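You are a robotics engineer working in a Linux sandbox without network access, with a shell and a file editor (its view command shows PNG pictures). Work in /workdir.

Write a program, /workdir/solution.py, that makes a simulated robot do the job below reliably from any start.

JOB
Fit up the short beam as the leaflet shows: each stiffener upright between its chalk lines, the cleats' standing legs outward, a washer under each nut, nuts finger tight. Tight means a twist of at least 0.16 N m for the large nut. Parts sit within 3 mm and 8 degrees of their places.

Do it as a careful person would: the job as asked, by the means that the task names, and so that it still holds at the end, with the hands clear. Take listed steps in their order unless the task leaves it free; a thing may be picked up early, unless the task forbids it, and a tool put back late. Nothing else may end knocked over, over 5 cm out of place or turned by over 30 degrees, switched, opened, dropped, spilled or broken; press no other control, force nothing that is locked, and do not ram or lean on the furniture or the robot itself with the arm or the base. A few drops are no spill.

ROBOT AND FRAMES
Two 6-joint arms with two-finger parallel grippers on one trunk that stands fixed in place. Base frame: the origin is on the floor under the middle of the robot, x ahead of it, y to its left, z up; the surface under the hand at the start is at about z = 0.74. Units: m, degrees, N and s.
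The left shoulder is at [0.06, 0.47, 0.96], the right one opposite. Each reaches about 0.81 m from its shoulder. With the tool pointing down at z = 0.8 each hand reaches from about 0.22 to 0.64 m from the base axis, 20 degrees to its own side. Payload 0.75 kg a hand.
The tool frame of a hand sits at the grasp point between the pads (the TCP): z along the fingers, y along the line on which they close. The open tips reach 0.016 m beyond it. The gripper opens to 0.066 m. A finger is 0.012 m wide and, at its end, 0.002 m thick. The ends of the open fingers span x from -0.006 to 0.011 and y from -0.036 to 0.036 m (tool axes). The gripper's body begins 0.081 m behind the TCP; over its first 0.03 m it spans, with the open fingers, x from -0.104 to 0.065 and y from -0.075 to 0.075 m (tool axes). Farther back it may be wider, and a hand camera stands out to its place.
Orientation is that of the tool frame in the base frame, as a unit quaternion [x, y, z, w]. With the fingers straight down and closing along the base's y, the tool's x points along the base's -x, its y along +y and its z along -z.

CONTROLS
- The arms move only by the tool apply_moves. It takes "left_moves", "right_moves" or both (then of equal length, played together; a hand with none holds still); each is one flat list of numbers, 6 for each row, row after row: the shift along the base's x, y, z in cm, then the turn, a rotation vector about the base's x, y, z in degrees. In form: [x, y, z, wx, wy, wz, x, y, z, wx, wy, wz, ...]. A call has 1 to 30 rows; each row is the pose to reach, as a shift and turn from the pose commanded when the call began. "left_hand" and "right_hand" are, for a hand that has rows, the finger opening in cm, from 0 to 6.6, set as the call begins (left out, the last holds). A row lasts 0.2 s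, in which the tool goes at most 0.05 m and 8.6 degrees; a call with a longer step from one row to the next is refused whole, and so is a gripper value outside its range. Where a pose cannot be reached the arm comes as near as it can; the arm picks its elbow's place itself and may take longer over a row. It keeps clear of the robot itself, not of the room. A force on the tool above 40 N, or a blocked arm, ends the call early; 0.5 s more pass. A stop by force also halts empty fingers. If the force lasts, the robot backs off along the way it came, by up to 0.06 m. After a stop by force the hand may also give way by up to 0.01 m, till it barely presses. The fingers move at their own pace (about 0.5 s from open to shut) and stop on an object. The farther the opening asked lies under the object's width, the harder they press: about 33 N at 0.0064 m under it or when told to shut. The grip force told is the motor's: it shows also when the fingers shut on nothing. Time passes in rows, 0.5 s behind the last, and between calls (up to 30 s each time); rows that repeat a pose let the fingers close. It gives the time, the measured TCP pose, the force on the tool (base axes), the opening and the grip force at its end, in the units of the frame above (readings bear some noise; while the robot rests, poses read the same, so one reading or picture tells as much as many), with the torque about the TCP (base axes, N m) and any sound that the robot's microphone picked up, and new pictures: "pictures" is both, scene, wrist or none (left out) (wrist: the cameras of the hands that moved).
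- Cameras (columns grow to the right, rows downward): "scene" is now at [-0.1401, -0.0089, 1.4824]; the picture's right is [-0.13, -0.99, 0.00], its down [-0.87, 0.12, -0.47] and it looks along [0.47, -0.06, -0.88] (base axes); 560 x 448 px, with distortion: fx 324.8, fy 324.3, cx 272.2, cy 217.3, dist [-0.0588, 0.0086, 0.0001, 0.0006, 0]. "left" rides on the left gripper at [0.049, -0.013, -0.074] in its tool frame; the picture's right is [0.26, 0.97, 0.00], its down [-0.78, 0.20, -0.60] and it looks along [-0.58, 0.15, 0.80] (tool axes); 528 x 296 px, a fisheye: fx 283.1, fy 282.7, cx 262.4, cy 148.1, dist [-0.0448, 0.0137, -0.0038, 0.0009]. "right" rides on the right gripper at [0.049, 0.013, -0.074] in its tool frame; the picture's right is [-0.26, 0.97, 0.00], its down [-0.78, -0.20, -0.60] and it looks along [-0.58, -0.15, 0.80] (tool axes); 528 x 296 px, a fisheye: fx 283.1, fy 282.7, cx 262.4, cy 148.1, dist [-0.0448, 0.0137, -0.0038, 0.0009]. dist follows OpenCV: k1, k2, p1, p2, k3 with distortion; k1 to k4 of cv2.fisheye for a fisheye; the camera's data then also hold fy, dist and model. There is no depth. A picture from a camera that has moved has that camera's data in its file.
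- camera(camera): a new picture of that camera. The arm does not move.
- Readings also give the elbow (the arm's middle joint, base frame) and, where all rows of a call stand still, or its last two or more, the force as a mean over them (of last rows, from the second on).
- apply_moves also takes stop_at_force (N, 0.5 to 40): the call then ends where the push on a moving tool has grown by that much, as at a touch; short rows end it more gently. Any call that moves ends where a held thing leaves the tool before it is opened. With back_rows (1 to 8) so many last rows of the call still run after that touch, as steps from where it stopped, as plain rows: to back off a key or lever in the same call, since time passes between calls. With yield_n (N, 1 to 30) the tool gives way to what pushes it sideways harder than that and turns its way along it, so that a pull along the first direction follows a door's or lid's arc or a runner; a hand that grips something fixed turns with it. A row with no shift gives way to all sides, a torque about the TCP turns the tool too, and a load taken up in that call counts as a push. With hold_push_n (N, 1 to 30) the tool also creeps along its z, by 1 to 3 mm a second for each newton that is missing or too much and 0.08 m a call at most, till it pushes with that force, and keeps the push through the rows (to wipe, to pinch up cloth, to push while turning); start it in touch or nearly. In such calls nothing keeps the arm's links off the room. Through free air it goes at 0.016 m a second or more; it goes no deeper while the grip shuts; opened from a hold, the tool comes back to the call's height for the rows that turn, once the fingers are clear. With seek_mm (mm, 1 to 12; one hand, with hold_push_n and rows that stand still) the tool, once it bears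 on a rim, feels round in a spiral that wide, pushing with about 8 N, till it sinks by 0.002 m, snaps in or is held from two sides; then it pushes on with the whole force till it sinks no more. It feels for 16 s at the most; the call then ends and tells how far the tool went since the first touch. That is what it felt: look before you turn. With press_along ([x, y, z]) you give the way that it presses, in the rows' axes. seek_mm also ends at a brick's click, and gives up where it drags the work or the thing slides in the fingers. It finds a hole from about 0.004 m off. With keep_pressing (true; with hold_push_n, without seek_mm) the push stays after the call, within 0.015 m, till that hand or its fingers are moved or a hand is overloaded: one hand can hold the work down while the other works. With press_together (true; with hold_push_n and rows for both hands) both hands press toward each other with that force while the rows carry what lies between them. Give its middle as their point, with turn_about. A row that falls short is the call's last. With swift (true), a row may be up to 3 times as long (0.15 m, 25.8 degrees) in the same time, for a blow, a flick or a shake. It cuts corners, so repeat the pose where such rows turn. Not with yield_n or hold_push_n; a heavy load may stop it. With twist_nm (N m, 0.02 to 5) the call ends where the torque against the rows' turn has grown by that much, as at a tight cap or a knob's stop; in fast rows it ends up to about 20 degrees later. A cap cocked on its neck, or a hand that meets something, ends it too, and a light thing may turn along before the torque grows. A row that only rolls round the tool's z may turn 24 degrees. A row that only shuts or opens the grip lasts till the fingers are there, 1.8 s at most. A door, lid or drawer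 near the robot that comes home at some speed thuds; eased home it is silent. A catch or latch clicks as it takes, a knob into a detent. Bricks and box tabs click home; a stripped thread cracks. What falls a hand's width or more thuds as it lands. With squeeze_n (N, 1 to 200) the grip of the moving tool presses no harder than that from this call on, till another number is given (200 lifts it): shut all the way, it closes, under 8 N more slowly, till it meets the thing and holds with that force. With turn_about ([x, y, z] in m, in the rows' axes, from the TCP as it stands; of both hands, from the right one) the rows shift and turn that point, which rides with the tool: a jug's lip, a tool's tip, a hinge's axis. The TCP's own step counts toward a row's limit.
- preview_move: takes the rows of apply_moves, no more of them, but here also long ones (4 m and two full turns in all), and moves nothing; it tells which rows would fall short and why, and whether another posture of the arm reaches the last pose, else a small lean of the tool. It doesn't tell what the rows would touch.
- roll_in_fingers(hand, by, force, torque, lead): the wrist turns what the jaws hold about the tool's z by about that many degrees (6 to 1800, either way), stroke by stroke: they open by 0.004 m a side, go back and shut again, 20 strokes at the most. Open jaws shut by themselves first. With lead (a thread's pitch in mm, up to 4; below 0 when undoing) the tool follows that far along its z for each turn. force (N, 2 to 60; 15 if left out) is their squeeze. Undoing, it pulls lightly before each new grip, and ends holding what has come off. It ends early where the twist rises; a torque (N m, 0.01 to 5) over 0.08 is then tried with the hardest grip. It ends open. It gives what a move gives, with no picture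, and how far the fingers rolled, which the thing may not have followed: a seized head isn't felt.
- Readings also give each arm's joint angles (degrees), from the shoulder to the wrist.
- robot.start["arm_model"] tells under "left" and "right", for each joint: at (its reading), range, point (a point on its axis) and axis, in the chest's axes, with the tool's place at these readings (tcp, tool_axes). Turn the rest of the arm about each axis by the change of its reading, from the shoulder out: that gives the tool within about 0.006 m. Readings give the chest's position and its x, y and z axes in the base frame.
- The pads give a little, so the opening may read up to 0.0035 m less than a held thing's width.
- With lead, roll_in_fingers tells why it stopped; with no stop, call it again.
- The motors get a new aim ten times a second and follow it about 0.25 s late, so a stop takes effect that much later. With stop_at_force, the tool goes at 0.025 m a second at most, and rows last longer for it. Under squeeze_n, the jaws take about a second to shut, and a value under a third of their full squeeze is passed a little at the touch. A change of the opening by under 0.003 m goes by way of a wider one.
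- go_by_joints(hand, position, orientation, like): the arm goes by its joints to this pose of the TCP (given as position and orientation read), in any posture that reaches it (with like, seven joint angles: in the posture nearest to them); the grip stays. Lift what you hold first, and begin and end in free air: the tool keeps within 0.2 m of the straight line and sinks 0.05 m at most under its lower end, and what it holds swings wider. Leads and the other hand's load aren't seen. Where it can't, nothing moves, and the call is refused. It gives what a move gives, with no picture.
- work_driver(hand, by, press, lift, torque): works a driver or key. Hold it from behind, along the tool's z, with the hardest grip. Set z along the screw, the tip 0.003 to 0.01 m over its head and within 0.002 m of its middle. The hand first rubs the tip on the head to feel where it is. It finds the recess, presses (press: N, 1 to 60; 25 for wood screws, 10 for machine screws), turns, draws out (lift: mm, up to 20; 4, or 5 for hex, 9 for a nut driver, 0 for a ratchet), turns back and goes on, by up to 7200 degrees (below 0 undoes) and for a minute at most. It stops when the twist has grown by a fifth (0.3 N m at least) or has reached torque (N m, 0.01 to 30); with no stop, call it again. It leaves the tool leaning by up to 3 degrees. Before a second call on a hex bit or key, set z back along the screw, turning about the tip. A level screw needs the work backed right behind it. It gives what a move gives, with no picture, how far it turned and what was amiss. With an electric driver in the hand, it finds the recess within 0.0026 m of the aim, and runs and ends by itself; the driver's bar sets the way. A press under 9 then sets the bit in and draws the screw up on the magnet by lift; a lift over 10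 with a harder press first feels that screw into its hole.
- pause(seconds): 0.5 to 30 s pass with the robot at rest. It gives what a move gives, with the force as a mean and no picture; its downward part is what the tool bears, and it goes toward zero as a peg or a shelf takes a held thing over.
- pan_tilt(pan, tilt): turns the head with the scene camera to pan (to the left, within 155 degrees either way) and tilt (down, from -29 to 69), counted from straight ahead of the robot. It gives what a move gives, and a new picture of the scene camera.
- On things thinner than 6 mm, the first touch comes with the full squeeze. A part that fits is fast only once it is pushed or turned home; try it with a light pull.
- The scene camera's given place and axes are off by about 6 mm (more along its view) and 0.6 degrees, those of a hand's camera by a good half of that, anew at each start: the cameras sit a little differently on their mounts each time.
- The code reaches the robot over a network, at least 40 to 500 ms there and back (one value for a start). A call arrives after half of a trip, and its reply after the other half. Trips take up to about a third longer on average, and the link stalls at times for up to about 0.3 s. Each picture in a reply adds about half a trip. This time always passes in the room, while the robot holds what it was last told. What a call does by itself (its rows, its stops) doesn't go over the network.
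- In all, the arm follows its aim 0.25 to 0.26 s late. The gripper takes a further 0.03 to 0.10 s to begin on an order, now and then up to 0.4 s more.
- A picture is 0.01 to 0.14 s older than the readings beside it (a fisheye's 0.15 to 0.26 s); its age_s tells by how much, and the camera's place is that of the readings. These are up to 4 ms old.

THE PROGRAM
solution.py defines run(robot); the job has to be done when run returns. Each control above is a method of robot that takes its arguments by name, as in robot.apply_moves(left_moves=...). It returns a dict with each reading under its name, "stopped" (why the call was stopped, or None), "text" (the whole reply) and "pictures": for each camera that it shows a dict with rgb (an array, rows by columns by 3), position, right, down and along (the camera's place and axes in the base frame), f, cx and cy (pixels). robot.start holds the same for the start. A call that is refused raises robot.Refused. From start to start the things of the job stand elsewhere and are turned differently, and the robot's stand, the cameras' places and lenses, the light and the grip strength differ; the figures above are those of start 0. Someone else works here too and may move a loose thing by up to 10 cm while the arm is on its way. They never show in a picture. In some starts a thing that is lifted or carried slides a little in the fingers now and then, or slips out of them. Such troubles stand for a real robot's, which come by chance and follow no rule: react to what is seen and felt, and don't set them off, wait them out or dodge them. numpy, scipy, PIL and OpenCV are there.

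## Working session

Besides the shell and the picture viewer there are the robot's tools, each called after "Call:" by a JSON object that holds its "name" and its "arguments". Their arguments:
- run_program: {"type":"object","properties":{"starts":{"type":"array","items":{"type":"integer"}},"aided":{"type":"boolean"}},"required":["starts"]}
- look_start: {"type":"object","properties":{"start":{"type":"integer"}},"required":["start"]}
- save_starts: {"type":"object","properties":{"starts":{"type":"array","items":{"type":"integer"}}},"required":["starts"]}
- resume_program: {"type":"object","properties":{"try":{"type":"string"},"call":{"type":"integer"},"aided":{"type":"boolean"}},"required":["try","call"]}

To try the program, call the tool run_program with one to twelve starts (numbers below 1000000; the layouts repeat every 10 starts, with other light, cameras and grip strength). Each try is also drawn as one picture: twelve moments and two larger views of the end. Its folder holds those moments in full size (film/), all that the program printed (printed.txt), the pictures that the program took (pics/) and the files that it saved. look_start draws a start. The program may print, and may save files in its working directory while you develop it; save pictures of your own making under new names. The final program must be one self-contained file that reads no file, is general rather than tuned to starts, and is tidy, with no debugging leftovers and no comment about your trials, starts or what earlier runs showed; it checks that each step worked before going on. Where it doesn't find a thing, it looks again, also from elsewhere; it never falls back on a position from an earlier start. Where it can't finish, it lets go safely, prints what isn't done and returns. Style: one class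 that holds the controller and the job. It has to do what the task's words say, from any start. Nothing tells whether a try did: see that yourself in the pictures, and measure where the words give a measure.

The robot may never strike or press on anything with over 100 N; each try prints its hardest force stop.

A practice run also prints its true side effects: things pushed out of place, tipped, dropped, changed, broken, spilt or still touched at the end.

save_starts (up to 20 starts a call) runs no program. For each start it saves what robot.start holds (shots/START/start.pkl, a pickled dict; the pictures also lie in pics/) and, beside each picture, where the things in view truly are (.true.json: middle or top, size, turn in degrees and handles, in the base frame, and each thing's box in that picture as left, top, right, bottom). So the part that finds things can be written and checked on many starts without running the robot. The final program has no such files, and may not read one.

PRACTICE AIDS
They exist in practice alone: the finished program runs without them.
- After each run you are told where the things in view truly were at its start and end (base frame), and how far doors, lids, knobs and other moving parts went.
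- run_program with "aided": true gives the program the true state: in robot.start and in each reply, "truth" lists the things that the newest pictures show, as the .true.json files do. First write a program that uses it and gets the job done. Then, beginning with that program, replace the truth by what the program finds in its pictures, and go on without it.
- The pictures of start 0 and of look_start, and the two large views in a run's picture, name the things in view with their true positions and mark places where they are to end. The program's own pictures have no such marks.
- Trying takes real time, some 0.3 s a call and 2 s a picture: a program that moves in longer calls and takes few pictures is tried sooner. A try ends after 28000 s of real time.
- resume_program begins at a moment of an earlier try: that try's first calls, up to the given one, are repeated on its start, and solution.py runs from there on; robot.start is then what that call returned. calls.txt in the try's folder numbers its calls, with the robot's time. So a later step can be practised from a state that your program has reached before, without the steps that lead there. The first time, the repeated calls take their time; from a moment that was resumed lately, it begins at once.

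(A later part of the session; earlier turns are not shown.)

```bash
cd /workdir && cat src/e_find.py
```

```text
    # ------------------------------------------------------------ finding things

    def add(self, kind, pose, holder=None, stray=False):
        """A stray has fallen, and may lie anywhere in any attitude."""
        self.things.append(SimpleNamespace(kind=kind, pose=pose, holder=holder, stray=stray, seat=None,
                                           seen_close=False, confirmed=False, tight=False))
        return self.things[-1]

    def forget(self, part):
        self.things, self.searched = [thing for thing in self.things if thing is not part], False
        if part.stray and self.dropped is None:
            self.dropped = part.pose[:3, 3]

    def lose(self, part, point):
        """Forgets a part that has fallen from a point, and notes the place below it."""
        self.forget(part)
        over_beam = depth_in(placed(CHANNEL, self.beam)[0], point[None] + 0.03 * UP)[0] > 0
        self.dropped = np.r_[point[:2], self.beam[2, 3] + (WEB_TOP if over_beam else -BEARER)]

    def all_of(self, kind):
        return [thing for thing in self.things if thing.kind == kind]

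    def seat_of(self, part):
        return self.beam @ KINDS[part.kind].seats[part.seat]

    def loose(self, kind):
        return [part for part in self.all_of(kind) if part.seat is None]

    def missing(self, kind):
        return len(KINDS[kind].seats) - len(self.all_of(kind))

    def scene_picture(self):
        """A picture from the head, with its pose put right by the beam, and the parked hands masked out."""
        pic = picture(self.robot.camera(camera="scene")["pictures"]["scene"])
        spread = adjoint(inverse(self.beam) @ pic.pose) @ spread_of(0.008, 0.8)
        fit = search(pic, SHAPES["beam"], self.beam, spread, self.solids(fixed=False))
        if fit and fit.share > 0.5:
            pic.pose = self.beam @ inverse(fit.pose) @ pic.pose
        for hand in SIDE:
            cover_solids(pic, placed(hand_shape(hand, 0.066), self.tool(hand)), 4)
        return pic

    def find_workplace(self):
        """Finds the beam, the leaflet and the bench."""
        for pan, tilt in ((0, 50), (0, 42), (15, 55), (-15, 55)):
            fit = find_beam(picture(self.robot.pan_tilt(pan=pan, tilt=tilt)["pictures"]["scene"]))
            if fit:
                break
        else:
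            raise RuntimeError("the beam was not found")
        self.beam = self.beam_guess = level((*fit.pose[:2, 3], BENCH_Z + BEARER), wrap(yaw_of(fit.pose), np.pi))
        pic = self.scene_picture()
        cover_solids(pic, placed(SHAPES["beam"], self.beam), 1)
        if fit := find_leaflet(pic, self.beam):
            cover_solids(pic, placed(SHAPES["leaflet"], self.add("leaflet", fit.pose).pose))
        self.bench = find_bench(pic, self.beam)

    def notice_fixtures(self, pic):
        """Adds the washers' rack and the stiffeners' holders, with what they hold, if they are still unknown."""
        for kind, count, form, content in (("rack", 1, "rack", "washer"), ("holder", 1, "full holder", "stiffener"),
                                           ("holder", 2, "full holder", "stiffener")):
            if len(self.all_of(kind)) >= count or not self.missing(content):
                continue
            view = copied(pic)
            cover_solids(view, self.solids(fixed=False) + placed(SHAPES["beam"], self.beam), 1)
            keep_to(view, self.bench)
            if fit := find_fixture(view, form, self.beam):
                fixture = self.add(kind, level((*fit.pose[:2, 3], self.beam[2, 3] - BEARER), yaw_of(fit.pose)))
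                places = [(x, 0, PEG_Z) for x in PEGS_X] if kind == "rack" else [(0, 0, SLOT_Z)]
                for place in places[:self.missing(content)]:
                    self.add(content, fixture.pose @ level(place), fixture)

    def convincing(self, pic, kind, fit):
        if kind == "nut" and not pic.fisheye and (fit.quality < 0.56 or darkness(pic, self.beam, fit.pose) > 0.7):
            return False
        if kind == "nut" and pic.fisheye and self.on_bench(fit.pose):
            return fit.size > 8 and fit.share > 0.7 and contrast(pic, fit.pose) < 0.68
        return fit.size > 4 and fit.share > 0.66 and fit.quality > 0.48

    def ground(self, *without):
        return ground_map(self.solids(*without), self.beam[2, 3] - BEARER)

    def search_area(self, pic):
        """The room over the bench; a hand's camera also sees the strip that the robot hides from its head."""
        return hull(np.r_[self.bench.corners, self.bench.corners - (0.05 * pic.fisheye, 0, 0)])

    def is_new(self, kind, pose):
        """Whether a place is neither that of a known part nor one where a close look has just found none."""
        others = self.all_of(kind) + [part for part in self.refuted if part.kind == kind]
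        return all(np.linalg.norm(middle_of(kind, part.pose) - middle_of(kind, pose)) > 0.018 for part in others)

    def spot(self, pic, kind, known):
        """The poses of what looks like a part of a kind on the bench, best first; of the things known only these."""
        pic, area, found = copied(pic), self.search_area(pic), []
        cover_solids(pic, self.solids(*known, fixed=False))
        cover_solids(pic, placed(SHAPES["beam"], self.beam), 1)
        keep_to(pic, area)
        for fit in scan(pic, kind, self.beam, area):
            others = [body for pose in found for body in placed(SHAPES[kind], shifted(pose, -0.002 * UP))]
            if self.convincing(pic, kind, fit) and clearance(SHAPES[kind], fit.pose, others) > -0.001:
                found.append(level((*fit.pose[:2, 3], self.beam[2, 3] - BEARER), yaw_of(fit.pose)))
        return found

    def unexplained(self, pic, kind, *without):
        """A picture without the known things; of those on which a part of this kind may lie, only without the edges."""
        pic, solids = copied(pic), self.solids(*without)
        mask_edges(pic, SHAPES["beam"], self.beam, solids)
        for thing in self.things:
            if all(thing is not other for other in without):
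                if thing.seat is not None or thing.kind == "rack" and not KINDS[kind].mass:
                    mask_edges(pic, SHAPES[thing.kind], thing.pose, solids)
                else:
                    cover_solids(pic, placed(SHAPES[thing.kind], thing.pose), 3)
        return pic

    @staticmethod
    def convincing_stray(pic, kind, fit):
        """Whether a fit rests on enough edges, and on edges that run in more than one direction."""
        length = np.ptp(SHAPES[kind].edges[:, :2]) * pic.focal[0] / np.linalg.norm((fit.pose - pic.pose)[:3, 3])
        least, most = np.linalg.eigvalsh(fit.info[:3, :3])[1:]
        if kind == "nut" and contrast(pic, fit.pose) > 0.85 or fit.size < length * (0.7 if kind == "washer" else 0.35):
            return False
        return fit.share > 0.78 and fit.quality > 0.45 and least > most * (0.03 if pic.fisheye else 0.18)

    def strays_in(self, view, kind, area, leaning, *without):
        """The convincing fits of a fallen part within an area of an unexplained picture, best first."""
        fits = rummage(view, kind, self.ground(*without), area, self.solids(*without), leaning)
        return [fit for fit in fits if self.convincing_stray(view, kind, fit)]

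    def notice(self, pic, kind):
        """Adds the loose parts of a kind that a picture shows, in place of any that have gone from the bench."""
        strays_only, heavy = kind in ("stiffener", "washer"), KINDS[kind].mass > 0
        if (strays_only or self.dropped is not None) and self.missing(kind) and (pic.fisheye or heavy):
            for leaning in (False, True)[:1 + (pic.fisheye and heavy)]:
                for fit in self.strays_in(self.unexplained(pic, kind), kind, self.search_area(pic), leaning):
                    if self.is_new(kind, fit.pose):
                        self.add(kind, fit.pose, stray=True)
                        return
        if strays_only:
            return
        known = [part for part in self.loose(kind) if self.on_bench(part.pose) and not part.stray]
        found, view = self.spot(pic, kind, known), copied(pic)
        cover_solids(view, self.solids(*known), 1)
        gone = [part for part in known if all(apart(part.pose, pose) > 0.018 for pose in found)
                and in_view(view, pixels_of(view, part.pose[None, :3, 3]), 10)[0]]
        for pose in found[:len(KINDS[kind].seats)]:
            if self.is_new(kind, pose):
                if not self.missing(kind) and gone:
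                    self.forget(gone.pop())
                if self.missing(kind):
                    self.add(kind, pose, stray=self.dropped is not None)

    def notice_seated(self, pic, kind):
        """Adds a part that has fallen right onto its studs."""
        for index, rise in product(self.open_seats(kind), (0.012, 0.006, 0.0) if kind == "nut" else (0.0,)):
            seat = KINDS[kind].seats[index]
            pose = shifted(self.beam @ seat, rise * UP)
            likely = self.dropped is not None and (kind != "nut" or apart(pose, frame(self.dropped)) < 0.03)
            if likely and kind != "stiffener" and self.missing(kind) and index in self.open_seats(kind):
                part = self.add(kind, pose)
                part.seat = index
                if kind == "nut" and not self.sight_nut(pic, part, 0.78):
                    self.forget(part)
                elif kind != "nut" and not self.is_seated(pic, part, seat, share=0.78):
                    self.forget(part)

    def survey(self):
        for hand in SIDE:
            self.park(hand)
        pic = self.scene_picture()
        self.notice_fixtures(pic)
        for kind in ("nut", "cleat", "stiffener", "washer"):
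            if self.missing(kind) or any(self.on_bench(part.pose) for part in self.loose(kind)):
                self.notice(pic, kind)

    def peer_at(self, point, distance=0.17, shun=None):
        """Brings the better placed hand's camera to look at a point, if need be from aside of the line that is the
        x axis of a pose. Gives its picture, or None."""
        views = []
        for hand, tilt, turn in product(SIDE, (-20, -5, 10, 25, 40), (0, 40, -40, 90, -90)):
            bearing = np.arctan2(*(point - SHOULDER[hand])[1::-1])
            tool = pointing(point, bearing + turn * DEG, tilt * DEG) @ frame((0.3 * distance, 0, -distance))
            for _ in range(3):
                tool = tool @ frame(np.array([0.4, 0, -1]) * (self.aloft(hand, tool) - tool)[2, 3])
            strain = self.strain(hand, tool)
            if strain < 0.9 and self.room(hand, 0.066, tool, self.solids()) > 0.01:
                aside = 1 if shun is None else np.linalg.norm((inverse(shun) @ tool @ MOUNT[hand])[1:3, 3]) / 0.1
                cost = strain + (tilt + 20) / 40 + abs(turn) / 90 + 4 * max(1 - aside, 0)
                views.append(SimpleNamespace(hand=hand, tool=tool, cost=cost))
        if not views:
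            return None
        view = cheapest(views)
        self.use(view.hand)
        self.travel(view.hand, view.tool, opening=0.066, look=True)
        return self.look(view.hand)

    def identify(self, pics, part):
        """Finds how a part lies about its believed place, as all the pictures bear out best. Tells if it is there."""
        kind, middle, solids, options = part.kind, middle_of(part.kind, part.pose), self.solids(part), []
        views = [self.unexplained(pic, kind, part) for pic in pics]
        reach = np.array([1, 1, 4]) * (0.06 if KINDS[kind].mass else 0.025)
        for leaning, view in product((False, True)[:1 + (KINDS[kind].mass > 0)], views):
            if leaning and options and cheapest(options).share > 0.85:
                break
            for fit in self.strays_in(view, kind, box(middle - reach, middle + reach), leaning, part)[:12]:
                checks = [refine(other, SHAPES[kind], fit.pose, spread_of(0.0015, 1), solids) for other in views]
                checks = [check for check in checks if check and check.size > 0.3 * fit.size]
                if (share := min((check.share for check in checks), default=0)) > 0.62:
                    cost = -sum(check.value - 0.3 * check.size for check in checks)
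                    options.append(SimpleNamespace(pose=fit.pose, share=share, cost=cost))
        if options:
            part.pose, part.stray, part.seen_close = cheapest(options).pose, True, True
        return bool(options)

    def confirm(self, part):
        """Looks closely at a part from two sides; if it is not there, what else the pictures show takes its place."""
        pics, shun, part.seen_close = [], None, False
        while len(pics) < 2 and not part.seen_close:
            if not (pic := self.peer_at(middle_of(part.kind, part.pose), 0.14, shun)):
                break
            pics, shun = pics + [pic], frame(pic.pose[:3, 3], part.pose[:3, :3])
            self.sight_part(pic, part, 0.025)
        part.confirmed = part.seen_close or self.identify(pics, part)
        if not part.confirmed:
            self.forget(part)
            self.refuted.append(part)
            for pic in pics[-1:]:
                self.notice(pic, part.kind)

    def scout(self, kind):
        """Searches where a part fell, then with the head, then with the hands' cameras in the beam and all over."""
        x, y, z = self.beam[:3, 3]
        points, self.refuted = [None], []
        if self.dropped is not None:
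            points = [self.dropped, None] + list(carry(self.beam, [(0, y, WEB_TOP) for y in (-0.12, 0.12, 0)]))
        grid = np.array([(row, y + across, z - BEARER) for across in (-0.24, -0.06, 0.12, 0.3, 0.48, -0.42)
                         for row in (max(self.bench.low[0], 0.22) + 0.03, x - 0.12, x + 0.02, x + 0.14)])
        near = np.linalg.norm(grid - self.dropped, axis=1) if self.dropped is not None else grid[:, 0]
        for point in points + list(grid[np.argsort(near, kind="stable")]):
            checked = self.all_of(kind)
            if point is None:
                self.survey()
            elif pic := self.peer_at(point):
                self.notice_fixtures(pic)
                self.notice_seated(pic, kind)
                self.notice(pic, kind)
            for _ in range(4):
                if fresh := [part for part in self.loose(kind) if all(part is not other for other in checked)]:
                    checked.append(fresh[0])
                    self.confirm(fresh[0])
            if not self.missing(kind):
                self.dropped = None
                break
        else:
            self.dropped = self.beam[:3, 3] + WEB_TOP * UP if self.dropped is None else self.dropped
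        self.searched = True

    def look(self, hand):
        """The hand's picture, with the camera's pose checked against the beam and what it holds found anew."""
        arm, pic = self.arms[hand], self.hand_picture(hand)
        camera = MOUNT[hand] @ arm.mount
        rest = copied(pic)
        if arm.part:
            thing, tool = SHAPES[arm.part.kind], pic.pose @ inverse(camera)
            spread = adjoint(inverse(arm.hold)) @ spread_of((0.001, 0.0003, 0.001), (1, 1.5, 0.4))
            fits = [search(pic, thing, tool @ arm.hold, spread * (k, 1, k, 1, k, 1)) for k in (1, 4)]
            fit = max(filter(None, fits), key=lambda fit: fit.value + 2 * (fit is fits[0]), default=None)
            if fit and fit.share > 0.6:
                arm.hold = inverse(tool) @ fit.pose
            cover_solids(rest, placed(thing, tool @ arm.hold), 3)
        self.sight_beam(hand, rest)
        pic.pose = rest.pose
        return pic

    def sight_stray(self, pic, part):
        """Like sight_part, for a fallen part whose attitude is known."""
        kind, view = part.kind, self.unexplained(pic, part.kind, part)
        fit = polish_fallen(view, kind, part.pose, self.ground(part), self.solids(part))
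        if not fit or fit.share < 0.62 or np.linalg.norm(middle_of(kind, fit.pose) - middle_of(kind, part.pose)) > 0.008:
            return False
        if np.linalg.norm(gap(part.pose, fit.pose)[3:]) < np.pi / 2:
            part.pose = fit.pose
        return True

    def sight_part(self, pic, part, reach=0.012):
        """Finds a resting part's exact pose near where it is believed to be. Returns whether it is there."""
        if part.stray:
            return part.seen_close and self.sight_stray(pic, part)
        kind, pose, blockers = part.kind, part.pose, self.solids(part)
        if kind == "stiffener" and part.holder:
            kind, pose, blockers = "full holder", part.pose @ level((0, 0, -SLOT_Z)), []
        within = 180 if kind == "nut" or part.kind != "stiffener" and not part.seen_close else 8
        found = hunt(pic, edge_field(pic), SHAPES[kind], pose, yaws_of(kind, within), reach)
        fits = [polish(pic, SHAPES[kind], start, blockers, 0.001) for _, start in [(0, pose)] + found[:3]]
        fit = max(filter(None, fits), key=lambda fit: fit.value, default=None)
        expected = fit and part.kind == "stiffener" and apart(fit.pose, pose) < 0.006 and fit.share > 0.62
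        if not fit or not (self.convincing(pic, kind, fit) or expected):
            return False
        if kind == "full holder":
            part.holder.pose, fit.pose = fit.pose, fit.pose @ level((0, 0, SLOT_Z))
            fit = refine(pic, SHAPES["stiffener"], fit.pose, spread_of((0.0005, 0.0003, 0.0003), 0.2),
                         self.solids(part), reaches=(4, 3)) or fit
        turn = wrap(yaw_of(fit.pose) - yaw_of(part.pose), PERIOD[part.kind] * DEG) * (part.kind != "washer")
        part.pose, part.seen_close = level(fit.pose[:3, 3], yaw_of(part.pose) + turn), True
        return True
```

```bash
cd /workdir && cat src/f_plan.py src/i_job.py
```

```text
    # ------------------------------------------------------------ planning
    # A way is a grip with the tool's pose at one place, and a cost.

    def solids(self, *without, fixed=True):
        """All that stands on the bench, but for what the hands hold."""
        away = [*without, *(arm.part for arm in self.arms.values())]
        solids = [body for thing in self.things if all(thing is not other for other in away)
                  for body in placed(SHAPES[thing.kind], thing.pose)]
        return solids + (placed(SHAPES["beam"], self.beam) + [PLATFORM]) * fixed

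    def strain(self, hand, tool, rise=0.0, load=0.0):
        """How hard a pose, one that much higher and lifting a load there are: from 0 for easy to 1 at the limits."""
        span = stretch(hand, tool)
        if not 0.2 < span < REACH:
            return np.inf
        q = self.motor_angles(hand, tool)
        heavy = shoulder_torque(hand, q, load) - self.arms[hand].strength + 1.25 if load else 0
        q = q / DEG
        return max((span - 0.54) / (REACH - 0.54), (-q[2] - 50) / 16, (q[1] - 55) / 14.3, (abs(q[3]) - 60) / 40,
                   (30 - q[4]) / 18, (q[4] - 100) / 20, (abs(q[5]) - 130) / 33, heavy,
                   self.strain(hand, shifted(tool, rise * UP)) if rise else 0)

    @staticmethod
    def room(hand, opening, tool, solids):
        """How freely the hand stands at a pose; that its fingertips come close to a floor does not count."""
        return clearance(hand_shape(hand, opening), shifted(tool, 0.002 * UP), solids + [BENCH_TOP])

    def way_at(self, kind, pose, grip, solids, rise, load=0.0, blockers=()):
        """The best way to hold a part at a pose by a grip and raise it, with a view past the blockers."""
        reached, ways = [], []
        for turn in range(0, 360, {"washer": 20, "nut": 10}.get(kind, PERIOD[kind])):
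            tool = pose @ level((0, 0, 0), turn * DEG) @ grip.pose
            if (strain := self.strain(grip.hand, tool, rise, load)) < 1:
                off_flats, wrist = abs(wrap(turn, PERIOD[kind])), to_polar(grip.hand, tool)[3] / np.pi
                reached.append((strain ** 2 + 0.3 * wrist ** 2 + 0.06 * off_flats, tool))
        for cost, tool in sorted(reached, key=lambda option: option[0]):
            if ways and cost > cheapest(ways).cost:
                break
            room = self.room(grip.hand, grip.opening, tool, solids)
            if room > 0.002:
                eye = carry(tool, MOUNT[grip.hand][:3, 3] - 0.04 * UP)
                unseen = hidden(blockers, eye, carry(pose, SHAPES[kind].points[::5]), 0).mean()
                ways.append(SimpleNamespace(grip=grip, tool=tool, cost=cost + 2 * unseen + max(2 - room / 0.0025, 0)))
        return cheapest(ways)

    def sweep(self, grip, point, opening, solids, rise, margin=0.002):
        """The widest range of turns (low, high) through which a hand can take a round part at a point, or None."""
        middle = np.arctan2(*(point - SHOULDER[grip.hand])[1::-1]) - heading_of(grip.pose)

        def works(turn):
            tool = level(point, middle + turn * DEG) @ grip.pose
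            return self.strain(grip.hand, tool, rise) < 1 and self.room(grip.hand, opening, tool, solids) > margin

        for step in (12, 2):
            turns = np.arange(-180, 180, step)
            starts, ends = np.flatnonzero(np.diff(np.r_[0, list(map(works, turns)), 0])).reshape(-1, 2).T
            if len(starts):
                low, high = turns[starts[np.argmax(ends - starts)]], turns[ends[np.argmax(ends - starts)] - 1]
                while works(low - 1):
                    low -= 1
                while works(high + 1):
                    high += 1
                return middle + low * DEG, middle + high * DEG
        return None

    def way_to_seat(self, kind, seat, grip, solids):
        """A washer is let go over its seat, higher where room is short; a nut is set on the top of its stud."""
        facts = KINDS[kind]
        if kind in ("stiffener", "cleat"):
            return self.way_at(kind, seat, grip, solids, facts.hover)
        for rise in (0.005, 0.009, 0.013, 0.016) if kind == "washer" else (facts.entry - facts.probe,):
            point = seat[:3, 3] + rise * UP
            turns = self.sweep(grip, point, facts.release, solids, facts.hover - rise)
            if turns and turns[1] - turns[0] > 3 * DEG:
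                low, high = turns
                spare = min(20 * DEG, (high - low) / 2)
                turn = high - spare / 2 if kind == "nut" else np.clip(-heading_of(grip.pose), low + spare, high - spare)
                return SimpleNamespace(grip=grip, tool=level(point, turn) @ grip.pose,
                                       cost=0.4 / (high - low) + 50 * rise * (kind == "washer"))
        return None

    def ways_to_take(self, part, grips, rise, load):
        others = self.solids(part)
        solids = others + placed(SHAPES[part.kind], part.pose) * (not self.fallen(part))
        ways = [way for grip in grips if (way := self.way_at(part.kind, part.pose, grip, solids, rise, load, others))]
        for way in ways:
            way.cost += way.grip.cost
        return sorted(ways, key=lambda way: way.cost)

    @staticmethod
    def fallen(part):
        return rest_of(part.kind, part.pose) > 0

    def sits_in(self, part, seat):
        """Whether a stiffener stands in the beam so near a seat that it need only be slid there."""
        off = np.abs(carry(inverse(seat), part.pose[:3, 3]))
        square = abs(part.pose[:3, 0] @ seat[:3, 0]) > 0.93 and lean_of(part.pose) < 8 * DEG
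        return part.kind == "stiffener" and square and (off < (0.006, 0.03, 0.025)).all()

    def on_bench(self, pose):
        return pose[2, 3] < self.beam[2, 3] - BEARER + 0.002

    def can_lift(self, part, pose):
        """Whether the beam leaves the way up free."""
        solids = placed(SHAPES["beam"], self.beam)
        return not self.on_bench(pose) or all(clearance(SHAPES[part.kind], shifted(pose, rise * UP), solids) > 0.0025
                                              for rise in (0.006, 0.02, 0.05))

    def well_on_bench(self, part, pose):
        return depth_in(self.bench, carry(pose, SHAPES[part.kind].points[::3]) + 0.05 * UP).min() > 0.018

    def free_spots(self, part, leans=()):
        """Poses on the bench where the part would lie clear of all else; upright, unless leans are given."""
        yaws = np.arange(0, 360 if leans else PERIOD[part.kind], 30 if leans or KINDS[part.kind].mass else 360) * DEG
        thing, solids, spots = SHAPES[part.kind], self.solids(part), []
        rows = np.arange(0.27, self.beam[0, 3] + 0.06, 0.025 if part.kind == "stiffener" else 0.04)
        for x, y, yaw, lean in product(rows, np.arange(-0.5, 0.51, 0.05), yaws, leans or [np.eye(3)]):
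            pose = frame((x, y, self.beam[2, 3] - BEARER - (thing.points @ lean[2]).min()), rot_z(yaw) @ lean)
            if self.well_on_bench(part, pose) and clearance(thing, pose, solids, 0.03) > (0.028 if leans else 0.016):
                spots.append(pose)
        return spots

    def way_down(self, part, grip, here, spots):
        """The best way to put a part on one of these spots from the tool's pose here, or None."""
        hand, solids, ways = grip.hand, self.solids(part), []
        q = self.motor_angles(hand, here)
        for spot in sorted(spots, key=lambda spot: apart(spot, here)):
            if way := self.way_at(part.kind, spot, grip, solids, 0.025):
                raising = max(q[1] - self.motor_angles(hand, way.tool)[1], 0) * self.overloaded(hand, q)
                way.cost += 5 * apart(spot, here) + 20 * raising + lean_of(spot) % (np.pi / 2)
                ways.append(way)
            if len(ways) > 60:
                break
        return cheapest(ways)

    def drag_spots(self, part):
        """Poses to which the part can slide straight over the bench."""
        thing, solids, spots = SHAPES[part.kind], self.solids(part), []
        now = min(clearance(thing, part.pose, solids), 0.002) - 0.0005
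        for angle in np.arange(12) * np.pi / 6:
            for centimetres in range(1, 13):
                pose = shifted(part.pose, centimetres / 100 * rot_z(angle)[:, 0])
                room = clearance(thing, pose, solids)
                if room < now:
                    break
                if centimetres % 3 == 0 and room > 0.01 and self.can_lift(part, pose) and self.well_on_bench(part, pose):
                    spots.append(pose)
        return spots

    def detour(self, part, takes, onward, dragging):
        """The best leg to a place on the bench where one of the onward ways (if any are given) can take the part.
        A nut that may be wedged under the beam is best pulled square to it, and by a jaw's face."""
        wedged = part.kind == "nut" and not self.can_lift(part, part.pose)
        takes, onward = ([way for hand in SIDE for way in [way for way in ways if way.grip.hand == hand][:5]]
                         for ways in (takes, sorted(onward, key=lambda way: way.cost + way.grip.cost)))

        def leg_to(spot, solids):
            there = solids and solids + placed(SHAPES[part.kind], spot)
            rest = min((way.cost + way.grip.cost + take.cost for way in onward
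                        if (take := self.way_at(part.kind, spot, way.grip, there, 0.02, KINDS[part.kind].mass))),
                       default=None)
            if not onward:
                rest = 20 * min(abs(apart(spot, frame(point)) - 0.42) for point in SHOULDER.values())
            legs = []
            for take in takes if rest is not None else ():
                hand, slid = take.grip.hand, shifted(take.tool, spot[:3, 3] - part.pose[:3, 3])
                if not dragging:
                    put = self.way_at(part.kind, spot, take.grip, solids, 0.02)
                elif self.strain(hand, slid) < 1 and self.room(hand, take.grip.opening, slid, solids) > 0.002:
                    way = (slid - take.tool)[:3, 3] / apart(spot, part.pose)
                    slant, across = abs(np.prod(way @ self.beam[:3, :2])), 1 - abs(way @ slid[:3, 1])
                    put = SimpleNamespace(tool=slid, cost=self.strain(hand, slid) ** 2 + wedged * (16 * slant + 2 * across))
                else:
                    put = None
                if put:
                    legs.append(SimpleNamespace(take=take, put=put.tool, manner="drag" if dragging else "relay",
                                                cost=1.5 + take.cost + put.cost + rest + apart(spot, part.pose)))
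            return cheapest(legs)

        spots = self.drag_spots(part) if dragging else self.free_spots(part)
        ranked = sorted((leg.cost, index) for index, spot in enumerate(spots) if (leg := leg_to(spot, [])))
        solids, legs = self.solids(part), []
        for cost, index in ranked:
            if legs and cost > cheapest(legs).cost - 0.3:
                break
            legs += filter(None, [leg_to(spots[index], solids)])
        return cheapest(legs)

    def plan(self, part, seat, burden=1.0):
        """The next leg of a part's way: straight to its seat, else carried or dragged to a better place.
        The arm must be able to lift that share of its weight."""
        kind, solids, on_bench = part.kind, self.solids(part), self.on_bench(part.pose)
        grips = grips_for(kind, not part.holder)
        rise = KINDS[kind].hover if part.pose[2, 3] > self.beam[2, 3] + 0.02 else 0.02
        rise, load = (0.01, 0.0) if self.sits_in(part, seat) else (rise, burden * KINDS[kind].mass)
        takes = self.ways_to_take(part, grips, rise, load) if self.can_lift(part, part.pose) else []
        legs = []
        for take in takes:
            if legs and take.cost > cheapest(legs).cost:
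                break
            if put := self.way_to_seat(kind, seat, take.grip, solids):
                legs.append(SimpleNamespace(take=take, put=put.tool, manner="seat", cost=take.cost + put.cost))
        if legs and cheapest(legs).cost < 3 or self.sits_in(part, seat):
            return cheapest(legs)
        onward = list(filter(None, (self.way_to_seat(kind, seat, grip, solids) for grip in grips_for(kind, True))))
        if takes and onward:
            legs += filter(None, [self.detour(part, takes, onward, False)])
        if not legs and onward and on_bench and kind != "washer":
            takes = self.ways_to_take(part, grips_for(kind, True, True), 0.0, 0.0)
            return self.detour(part, takes, onward, True) or self.detour(part, takes, [], True)
        return cheapest(legs)

    # ------------------------------------------------------------ the job

    def open_seats(self, kind):
        taken = [part.seat for part in self.all_of(kind)]
        return [index for index in range(len(KINDS[kind].seats)) if index not in taken]

    def undone(self, kind):
        """How many seats of a kind still lack their part, or their nut's last turn."""
        return len(KINDS[kind].seats) - sum(part.seat is not None and (kind != "nut" or part.tight)
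                                            for part in self.all_of(kind))

    def work_left(self):
        """What is still to do, in parts; a nut on its stud counts by its height."""
        heights = [nut.pose[2, 3] - self.seat_of(nut)[2, 3] for nut in self.started_nuts()]
        return sum(map(self.undone, STEPS)) - sum(0.9 - height / 0.02 for height in heights)

    def started_nuts(self):
        return [nut for nut in self.all_of("nut") if nut.seat is not None and not nut.tight]

    def next_leg(self, kind):
        """Pairs loose parts with open seats by nearness, and gives the first pair that has a plan."""
        parts, indices = self.loose(kind), self.open_seats(kind)
        seats = [self.beam @ KINDS[kind].seats[index] for index in indices]
        distances = np.array([[apart(part.pose, seat) ** 2 for seat in seats] for part in parts])
        pairs = sorted(zip(*linear_sum_assignment(distances)), key=lambda pair: (not parts[pair[0]].seen_close, pair[1]))
        pairs += [pair for pair in product(range(len(parts)), range(len(seats))) if pair not in pairs]
        for burden, (i, j) in product((1, 0.85, 0) if KINDS[kind].mass else (1,), pairs):
            if leg := self.plan(parts[i], seats[j], burden):
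                return parts[i], indices[j], leg
        return None

    def advance(self, kind):
        """Takes one part one leg further."""
        if kind == "nut" and self.started_nuts():
            return self.run_down(self.started_nuts()[0])
        if not self.loose(kind) or self.missing(kind) and not self.searched:
            self.scout(kind)
            if not self.missing(kind):
                return None
        if not self.loose(kind):
            raise RuntimeError(f"a {kind} was not found")
        if fallen := [part for part in self.loose(kind) if self.fallen(part)]:
            return self.stand_up(fallen[0])
        if not (choice := self.next_leg(kind)):
            for part in self.loose(kind):
                self.confirm(part)
            raise RuntimeError(f"no way was found to move a {kind}")
        part, index, leg = choice
        grip, seat = leg.take.grip, KINDS[kind].seats[index]
        put = inverse(self.beam) @ leg.put
        if not self.reach_for(part, leg.take):
            return None
        self.grasp(part, grip)
        if leg.manner == "drag":
            return self.drag(grip.hand, self.beam @ put)
        if leg.manner == "relay":
            return self.set_down(grip.hand, self.beam @ put, grip)
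        self.insert(grip.hand, seat, self.beam @ put, grip)
        if kind == "nut":
            return self.start_nut(grip.hand, index, grip)
        if not self.is_seated(self.let_go(grip.hand, KINDS[kind].release), part, seat):
            part.stray = True
            self.confirm(part)
            raise RuntimeError(f"the {kind} is not on its seat")
        part.seat = index
        if kind == "washer":
            part.pose = self.beam @ seat

    def recover(self):
        """Leaves the hands empty and open after a fault."""
        for hand, arm in self.arms.items():
            if arm.part and not self.gripping(hand):
                self.lose(arm.part, (self.tool(hand) @ arm.hold)[:3, 3])
                arm.part = None
            if arm.part:
                self.put_aside(hand)
            elif arm.opening < 0.01:
                self.relax(hand, min(self.reply[hand + "_grip_width"] + 0.012, 0.066))

    def inspect(self):
        """Looks once more at the stiffeners, which nothing holds in their places."""
        for part in self.all_of("stiffener"):
            pic = self.peer_at(self.seat_of(part)[:3, 3] + 0.02 * UP, 0.11)
            if pic and not self.is_seated(pic, part, KINDS["stiffener"].seats[part.seat], 0.003):
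                part.seat, part.stray = None, True
                self.confirm(part)
                raise RuntimeError("a stiffener has left its place")
        self.inspected = True

    def prepare(self):
        for hand in SIDE:
            self.jump(hand, PARKED[hand])
        self.find_workplace()
        self.survey()
        for hand in SIDE:
            if not self.learn_arm(hand):
                raise RuntimeError(f"the {hand} camera did not find the beam")
            self.park(hand)

    def fit_up(self):
        """Works through the leaflet's steps; gives up after several faults or many moves without headway."""
        least, patience = np.inf, 0
        while not self.inspected:
            if self.work_left() < least - 0.03:
                least, patience = self.work_left(), 24
            if (patience := patience - 1) < 0:
                return
            try:
                self.recover()
                kind = next(filter(self.undone, STEPS), None)
                self.advance(kind) if kind else self.inspect()
            except self.faults as fault:
                print("Trouble:", fault)
                patience -= 3

    def withdraw(self):
        self.recover()
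        for hand in SIDE:
            self.park(hand)

    def do_job(self):
        for steps in ((self.prepare, self.fit_up), (self.withdraw,)):
            try:
                for step in steps:
                    step()
            except self.faults as fault:
                print("Stopped:", fault)
        left = [f"{count} x {kind}" for kind in STEPS if (count := self.undone(kind))]
        print("Not done: " + ", ".join(left) if left else "The beam is fitted up.")


def run(robot):
    BeamFitter(robot).do_job()
```

```bash
cd /workdir && cat src/g_handle.py
```

```text
    # ------------------------------------------------------------ handling

    def use(self, hand):
        """Makes room for a hand by parking the other."""
        self.park("left" if hand == "right" else "right")

    def view_of(self, hand, tool, back):
        """A free pose drawn back along the fingers, from which the camera sees the place between them."""
        view, solids = tool @ frame((0, 0, -back)), self.solids()
        while self.room(hand, round(self.arms[hand].opening, 3), view, solids) < 0.005:
            view = shifted(view, 0.005 * UP)
        return from_polar(hand, to_polar(hand, view), REACH)

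    def reach_for(self, part, way):
        """Closes in on a part, looking as it goes. Returns False if the part lies otherwise than planned for."""
        hand, grip, planned = way.grip.hand, inverse(part.pose) @ way.tool, inverse(self.beam) @ part.pose
        liftable = self.can_lift(part, part.pose)
        self.use(hand)
        for step, back in enumerate((0.075, 0.035, 0.035)[part.seen_close:]):
            before = inverse(self.beam) @ part.pose
            go = self.move if step else self.travel
            go(hand, self.view_of(hand, part.pose @ grip, back), opening=way.grip.opening, look=True)
            if not self.sight_part(self.look(hand), part, 0.012 if part.seen_close else 0.02) and not part.confirmed:
                self.confirm(part)
                return False
            change = untwist(inverse(planned) @ inverse(self.beam) @ part.pose)
            if np.linalg.norm(change[:3]) > 0.008 or np.linalg.norm(change[3:]) > 6 * DEG:
                return False
            if liftable and not self.can_lift(part, part.pose):
                return False
            tool, solids = part.pose @ grip, self.solids(part) if self.fallen(part) else self.solids()
            if self.strain(hand, tool) > 1.1 or self.room(hand, way.grip.opening, tool, solids) < 0.001:
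                return False
            if back < 0.05 and apart(before, inverse(self.beam) @ part.pose) < 0.004:
                break
        part.confirmed = False
        self.move(hand, tool @ frame((0, 0, -0.012)), 0.015)
        self.move(hand, tool, 0.004)
        self.settle(hand, tool, 0.001, 2)
        if np.linalg.norm(gap(self.tool(hand), tool)[:3]) > 0.003:
            part.seen_close = False
            raise RuntimeError(f"the hand did not get to the {part.kind}")
        return True

    def gripping(self, hand):
        width = self.arms[hand].grip.width
        return min(width - 0.004, width * 0.8) < self.reply[hand + "_grip_width"] < width * 1.25 + 0.001

    def shut(self, grip):
        """Shuts the fingers. Returns whether they hold something of the grip's width."""
        self.arms[grip.hand].grip = grip
        self.send(grip.hand, [self.arms[grip.hand].aim], 0.0)
        return self.gripping(grip.hand)

    def grasp(self, part, grip):
        hand, arm = grip.hand, self.arms[grip.hand]
        if not self.shut(grip):
            self.relax(hand, grip.opening)
            self.confirm(part)
            raise RuntimeError(f"the fingers missed the {part.kind}")
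        turn = wrap(yaw_of(inverse(part.pose) @ self.tool(hand) @ inverse(grip.pose)), PERIOD[part.kind] * DEG)
        lying = part.pose @ level((0, 0, 0), yaw_of(inverse(part.pose) @ self.tool(hand) @ inverse(grip.pose)) - turn)
        off = untwist(inverse(self.tool(hand)) @ lying @ grip.pose) * (1, 0, 1, 0, 1, 0)
        arm.part, arm.hold, part.holder = part, twist(off) @ inverse(grip.pose), None

    def let_go(self, hand, opening):
        """Opens without a jerk, notes where the part was left, and draws back for a look at it."""
        arm = self.arms[hand]
        part, pose = arm.part, self.tool(hand) @ arm.hold
        self.relax(hand, opening)
        part.pose, part.stray, arm.part = level(pose[:3, 3], yaw_of(pose)), False, None
        self.move(hand, self.view_of(hand, self.tool(hand), 0.04), 0.012, look=True)
        return self.look(hand)

    def tool_for(self, hand, pose, planned):
        """The tool's pose that brings the held part to a pose, as near upright as room and reach allow."""
        arm = self.arms[hand]
        error = gap(planned @ arm.hold, pose)[3:]
        if arm.part.kind in ("washer", "nut"):
            error = np.cross((planned @ arm.hold)[:3, 2], UP)
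        options = []
        for share in (1, 0.5, 0):
            tool = moved(planned, np.r_[0, 0, 0, error * share])
            tool = shifted(tool, pose[:3, 3] - (tool @ arm.hold)[:3, 3])
            if np.linalg.norm(error) * (1 - share) < 4 * DEG:
                room = self.room(hand, KINDS[arm.part.kind].release, tool, self.solids())
                cost = max(self.strain(hand, tool, 0.02) - 1, 0) * 3 + max(0.002 - room, 0) * 500 + (1 - share) / 10
                options.append(SimpleNamespace(tool=tool, cost=cost))
        if cheapest(options).cost > 2:
            raise RuntimeError(f"the {arm.part.kind} has slid too far in the fingers")
        return cheapest(options).tool

    def work_loose(self, hand, way):
        """Pulls steadily at a nut that may stick under the beam, no harder than the grip bears. Tells if it came."""
        start = self.tool(hand)
        along = abs(way @ start[:3, 1])
        for limit in [0.006] + [0.0105] * 12:
            pull = way / max(along / 0.018, np.sqrt(max(way @ way - along ** 2, 0)) / limit, 1)
            goal = shifted(start, (self.tool(hand) - start)[:3, 3] * (1, 1, 0) + pull)
            if self.move(hand, goal, 0.006, free=False):
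                break
            came = apart(self.tool(hand), goal) < 0.45 * np.linalg.norm(pull)
            if not came:
                self.reply = self.robot.pause(seconds=6)
            if came or apart(self.tool(hand), start) > 0.014 or not self.gripping(hand):
                return self.gripping(hand)
        return False

    def drag(self, hand, goal):
        """Slides the held part over the bench, which bears its weight, and sees how far it has come."""
        arm, start = self.arms[hand], self.tool(hand)
        part, way = arm.part, (goal - start)[:3, 3] * (1, 1, 0)
        if part.kind != "nut" or self.work_loose(hand, way):
            self.move(hand, shifted(start, way - 0.001 * UP), 0.008, free=False)
        self.leave(hand, arm.grip.opening + 0.006)

    def leave(self, hand, opening):
        """Lets go of a part on the bench, and finds how it lies."""
        arm = self.arms[hand]
        part, leaning = arm.part, lean_of(self.tool(hand) @ arm.hold) > 20 * DEG
        pic = self.let_go(hand, opening)
        part.pose = level((*part.pose[:2, 3], self.beam[2, 3] - BEARER), yaw_of(part.pose))
        part.seen_close, part.stray = False, leaning
        if leaning or not self.sight_part(pic, part, 0.025):
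            part.stray = True
            self.confirm(part)

    def set_down(self, hand, put, grip):
        """Puts the held part on the bench."""
        arm, pose = self.arms[hand], put @ inverse(grip.pose)
        arm.load = KINDS[arm.part.kind].mass
        self.hop(hand, shifted(put, 0.025 * UP), look=True)
        self.look(hand)
        tool = put if lean_of(pose) > 20 * DEG else self.tool_for(hand, pose, put)
        self.move(hand, shifted(tool, 0.006 * UP), 0.01, free=tool is not put)
        self.move(hand, shifted(tool, -0.002 * UP), 0.003, free=False)
        self.leave(hand, grip.opening)

    def put_aside(self, hand):
        """Puts the held part on a free place of the bench nearby; if it cannot stand there, then as it lay."""
        arm, here = self.arms[hand], self.tool(hand)
        part, grip = arm.part, SimpleNamespace(**{**vars(arm.grip), "pose": inverse(arm.hold)})
        for leans in ([], RESTS[part.kind][1:]):
            if way := self.way_down(part, grip, here, self.free_spots(part, leans)):
                return self.set_down(hand, way.tool, grip)
        raise RuntimeError(f"there is no room to put the {part.kind} down")

    def stand_up(self, part):
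        """Takes a part that has fallen over. A stiffener is passed to the other hand, which sets it upright;
        any other part is put down leaning, so that it tips to a better rest."""
        grips, leans = rescue_grips(part.kind, rest_of(part.kind, part.pose))
        spots = self.free_spots(part, leans) if leans else []
        for take in self.ways_to_take(part, grips, 0.03, 0.0)[:12]:
            if put := self.way_down(part, take.grip, take.tool, spots) if leans else self.meeting(take.grip):
                break
        else:
            self.confirm(part)
            raise RuntimeError(f"no hand can stand a {part.kind} up")
        if self.reach_for(part, take):
            self.grasp(part, take.grip)
            if leans:
                self.set_down(take.grip.hand, put.tool, take.grip)
            else:
                self.hand_over(take.grip.hand, put)
                self.put_aside(put.grip.hand)

    def meeting(self, grip):
        """Where a stiffener held by its long edges is best shown to the other hand, and that hand's grip on it."""
        giver, takes, ways = grip.hand, [], []
        solids = placed(hand_shape(giver, grip.opening), grip.pose)
        for take, turn in product(grips_for("stiffener", True, True), (0, np.pi)):
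            pose = level((0, 0, 0), turn) @ take.pose
            if take.hand != giver and clearance(hand_shape(take.hand, take.opening), pose, solids) > 0.008:
                takes.append(SimpleNamespace(**{**vars(take), "pose": pose}))
        for x, yaw, roll, take in product((0.33, 0.38), range(0, 360, 20), (35, 45, 55), takes):
            pose = frame((x, 0, self.beam[2, 3] + 0.17), rot_z(yaw * DEG) @ rot_x(roll * DEG))
            strain = max(self.strain(giver, pose @ grip.pose), self.strain(take.hand, pose @ take.pose))
            if strain < 0.95 and SIDE[giver] * (pose @ (take.pose - grip.pose))[1, 2] > 0.7:
                ways.append(SimpleNamespace(pose=pose, grip=take, cost=strain + take.cost))
        return cheapest(ways)

    def hand_over(self, giver, meeting):
        arm, grip = self.arms[giver], meeting.grip
        part, taker, arm.load = arm.part, grip.hand, KINDS[arm.part.kind].mass
        self.travel(giver, meeting.pose @ inverse(arm.hold), look=True)
        self.look(giver)
        self.settle(giver, meeting.pose @ inverse(arm.hold), 0.002)
        tool = self.tool(giver) @ arm.hold @ grip.pose
        self.travel(taker, tool @ frame((0, 0, -0.09)), opening=grip.opening)
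        self.move(taker, tool, 0.01, free=False)
        if np.linalg.norm(gap(self.tool(taker), tool)[:3]) > 0.008 or not self.shut(grip):
            self.relax(taker, grip.opening)
            self.move(taker, tool @ frame((0, 0, -0.09)), 0.015)
            self.park(taker)
            raise RuntimeError("the stiffener could not be passed to the other hand")
        other, arm.part = self.arms[taker], None
        other.part, other.hold, other.load = part, inverse(grip.pose), arm.load
        self.relax(giver, arm.grip.opening)
        self.move(giver, self.tool(giver) @ frame((0, 0, -0.09)), 0.015)
        self.park(giver)

    def askew(self, hand, tool):
        """The turn about its middle that gives a held stiffener room between the flanges, and the hand most ease."""
        middle, solids = frame((tool @ self.arms[hand].hold)[:3, 3]), self.solids()
        ways = []
        for turn in np.array([18, -18, 14, -14, 10, -10]) * DEG:
            turned = middle @ level((0, 0, 0), turn) @ inverse(middle) @ tool
            strain = self.strain(hand, turned, KINDS["stiffener"].hover)
            if strain < 1 and self.room(hand, PLATE_THICK, turned, solids) > 0.002:
                ways.append(SimpleNamespace(turn=turn, cost=strain - 10 * abs(turn)))
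        return cheapest(ways).turn if ways else 0.0

    def insert(self, hand, seat, put, grip):
        """Carries the held part over its seat and lowers it till it is home; it feels round if it stands on top.
        A stiffener goes down askew and is squared on the web."""
        arm, kind = self.arms[hand], self.arms[hand].part.kind
        facts, put, arm.load = KINDS[kind], inverse(self.beam) @ put, KINDS[kind].mass
        last = (put @ inverse(grip.pose))[2, 3] - seat[2, 3]
        inside, nudge, turn = max(facts.entry - facts.probe, last), np.zeros(3), 0.0

        def at(height):
            goal = self.beam @ put @ inverse(grip.pose) @ level((0, 0, 0), turn)
            return shifted(self.tool_for(hand, goal, goal @ grip.pose), nudge + (height - last) * UP)

        def off_seat():
            if not self.gripping(hand):
                raise RuntimeError(f"the {kind} slipped out")
            return (self.tool(hand) @ arm.hold - at(0) @ arm.hold)[:3, 3]

        def lower(height, stride):
            self.move(hand, at(height), stride, free=False)
            return off_seat()

        def is_in(off):
            return off[2] - inside + (np.linalg.norm(off[:2]) + 0.001) * (kind == "nut") < 0.004

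        def enter():
            self.travel(hand, at(facts.hover + 0.008), look=True)
            self.look(hand)
            for x, y in ((0, 0), (0, 0), (1, 0), (-1, 0), (0, 1), (0, -1), (2, 0), (-2, 0)):
                nudge[:2] = 0.0022 * np.array([x + y, 0] if kind == "stiffener" else [x, y]) * (1 + (turn != 0))
                self.move(hand, at(facts.entry + 0.006), 0.012, look=True)
                self.look(hand)
                self.settle(hand, at(facts.entry + 0.004))
                if is_in(lower(inside - 0.004 * (kind == "nut"), 0.003)):
                    return
                if kind == "cleat":
                    circle = [shifted(at(inside), 0.003 * rot_z(a)[:, 0]) for a in np.arange(13) * np.pi / 6]
                    self.follow(hand, circle + [at(inside)], free=False)
                    if is_in(off_seat()):
                        return
                self.move(hand, shifted(self.tool(hand), 0.008 * UP), 0.008, free=False)
            raise RuntimeError(f"the {kind} would not go in")

        if kind == "stiffener" and not (self.sits_in(arm.part, self.beam @ seat) and off_seat()[2] < 0.002):
            turn = self.askew(hand, at(0))
        if not self.sits_in(arm.part, self.beam @ seat):
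            enter()
        for _ in range(5 if last < inside - 0.001 else 0):
            lower(last + 0.004, 0.005)
            if turn:
                lower(-0.003, 0.002)
                turn, nudge[:] = 0.0, 0
                self.follow(hand, between(self.tool(hand), at(0.001), 0.002, 2 * DEG), free=False)
                nudge[0] = off_seat()[0]
            off = lower(last - 0.001, 0.002)
            if off[2] > last + 0.002:
                off = lower(last - 0.003, 0.002)
            if kind != "stiffener" or abs(off[1]) < 0.0012 and off[2] < 0.004:
                break
            if off[2] > 0.004:
                turn = self.askew(hand, at(0))

    def is_seated(self, pic, part, seat, within=0.002, share=0.6):
        """Measures a part against its seat; a stiffener at its top, whose edges show best."""
        kind, goal = part.kind, self.beam @ seat
        turn = yaw_of(part.pose) - yaw_of(goal)
        goal = goal @ level((0, 0, 0), turn - wrap(turn, PERIOD[kind] * DEG))
        spread = {"stiffener": spread_of((0.0005, 0.002, 0.001), (0.15, 0.5, 1.5)),
                  "cleat": spread_of((0.001, 0.001, 0.002), (1, 1, 1.5)),
                  "washer": spread_of((0.0006, 0.0006, 0.003), (1, 1, 1.5))}[kind]
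        fit = search(pic, SHAPES[kind], goal, spread, self.solids(part))
        if not fit or fit.share < share:
            return False
        top = frame(PLATE_TALL * (kind == "stiffener") * UP)
        part.pose = level((fit.pose @ top - top)[:3, 3], yaw_of(fit.pose))
        error = untwist(inverse(goal @ top) @ fit.pose @ top)
        if kind == "washer":
            return error[2] < 0.012
        return np.linalg.norm(error[:3]) < within and np.linalg.norm(error[3:]) < 4 * DEG
```

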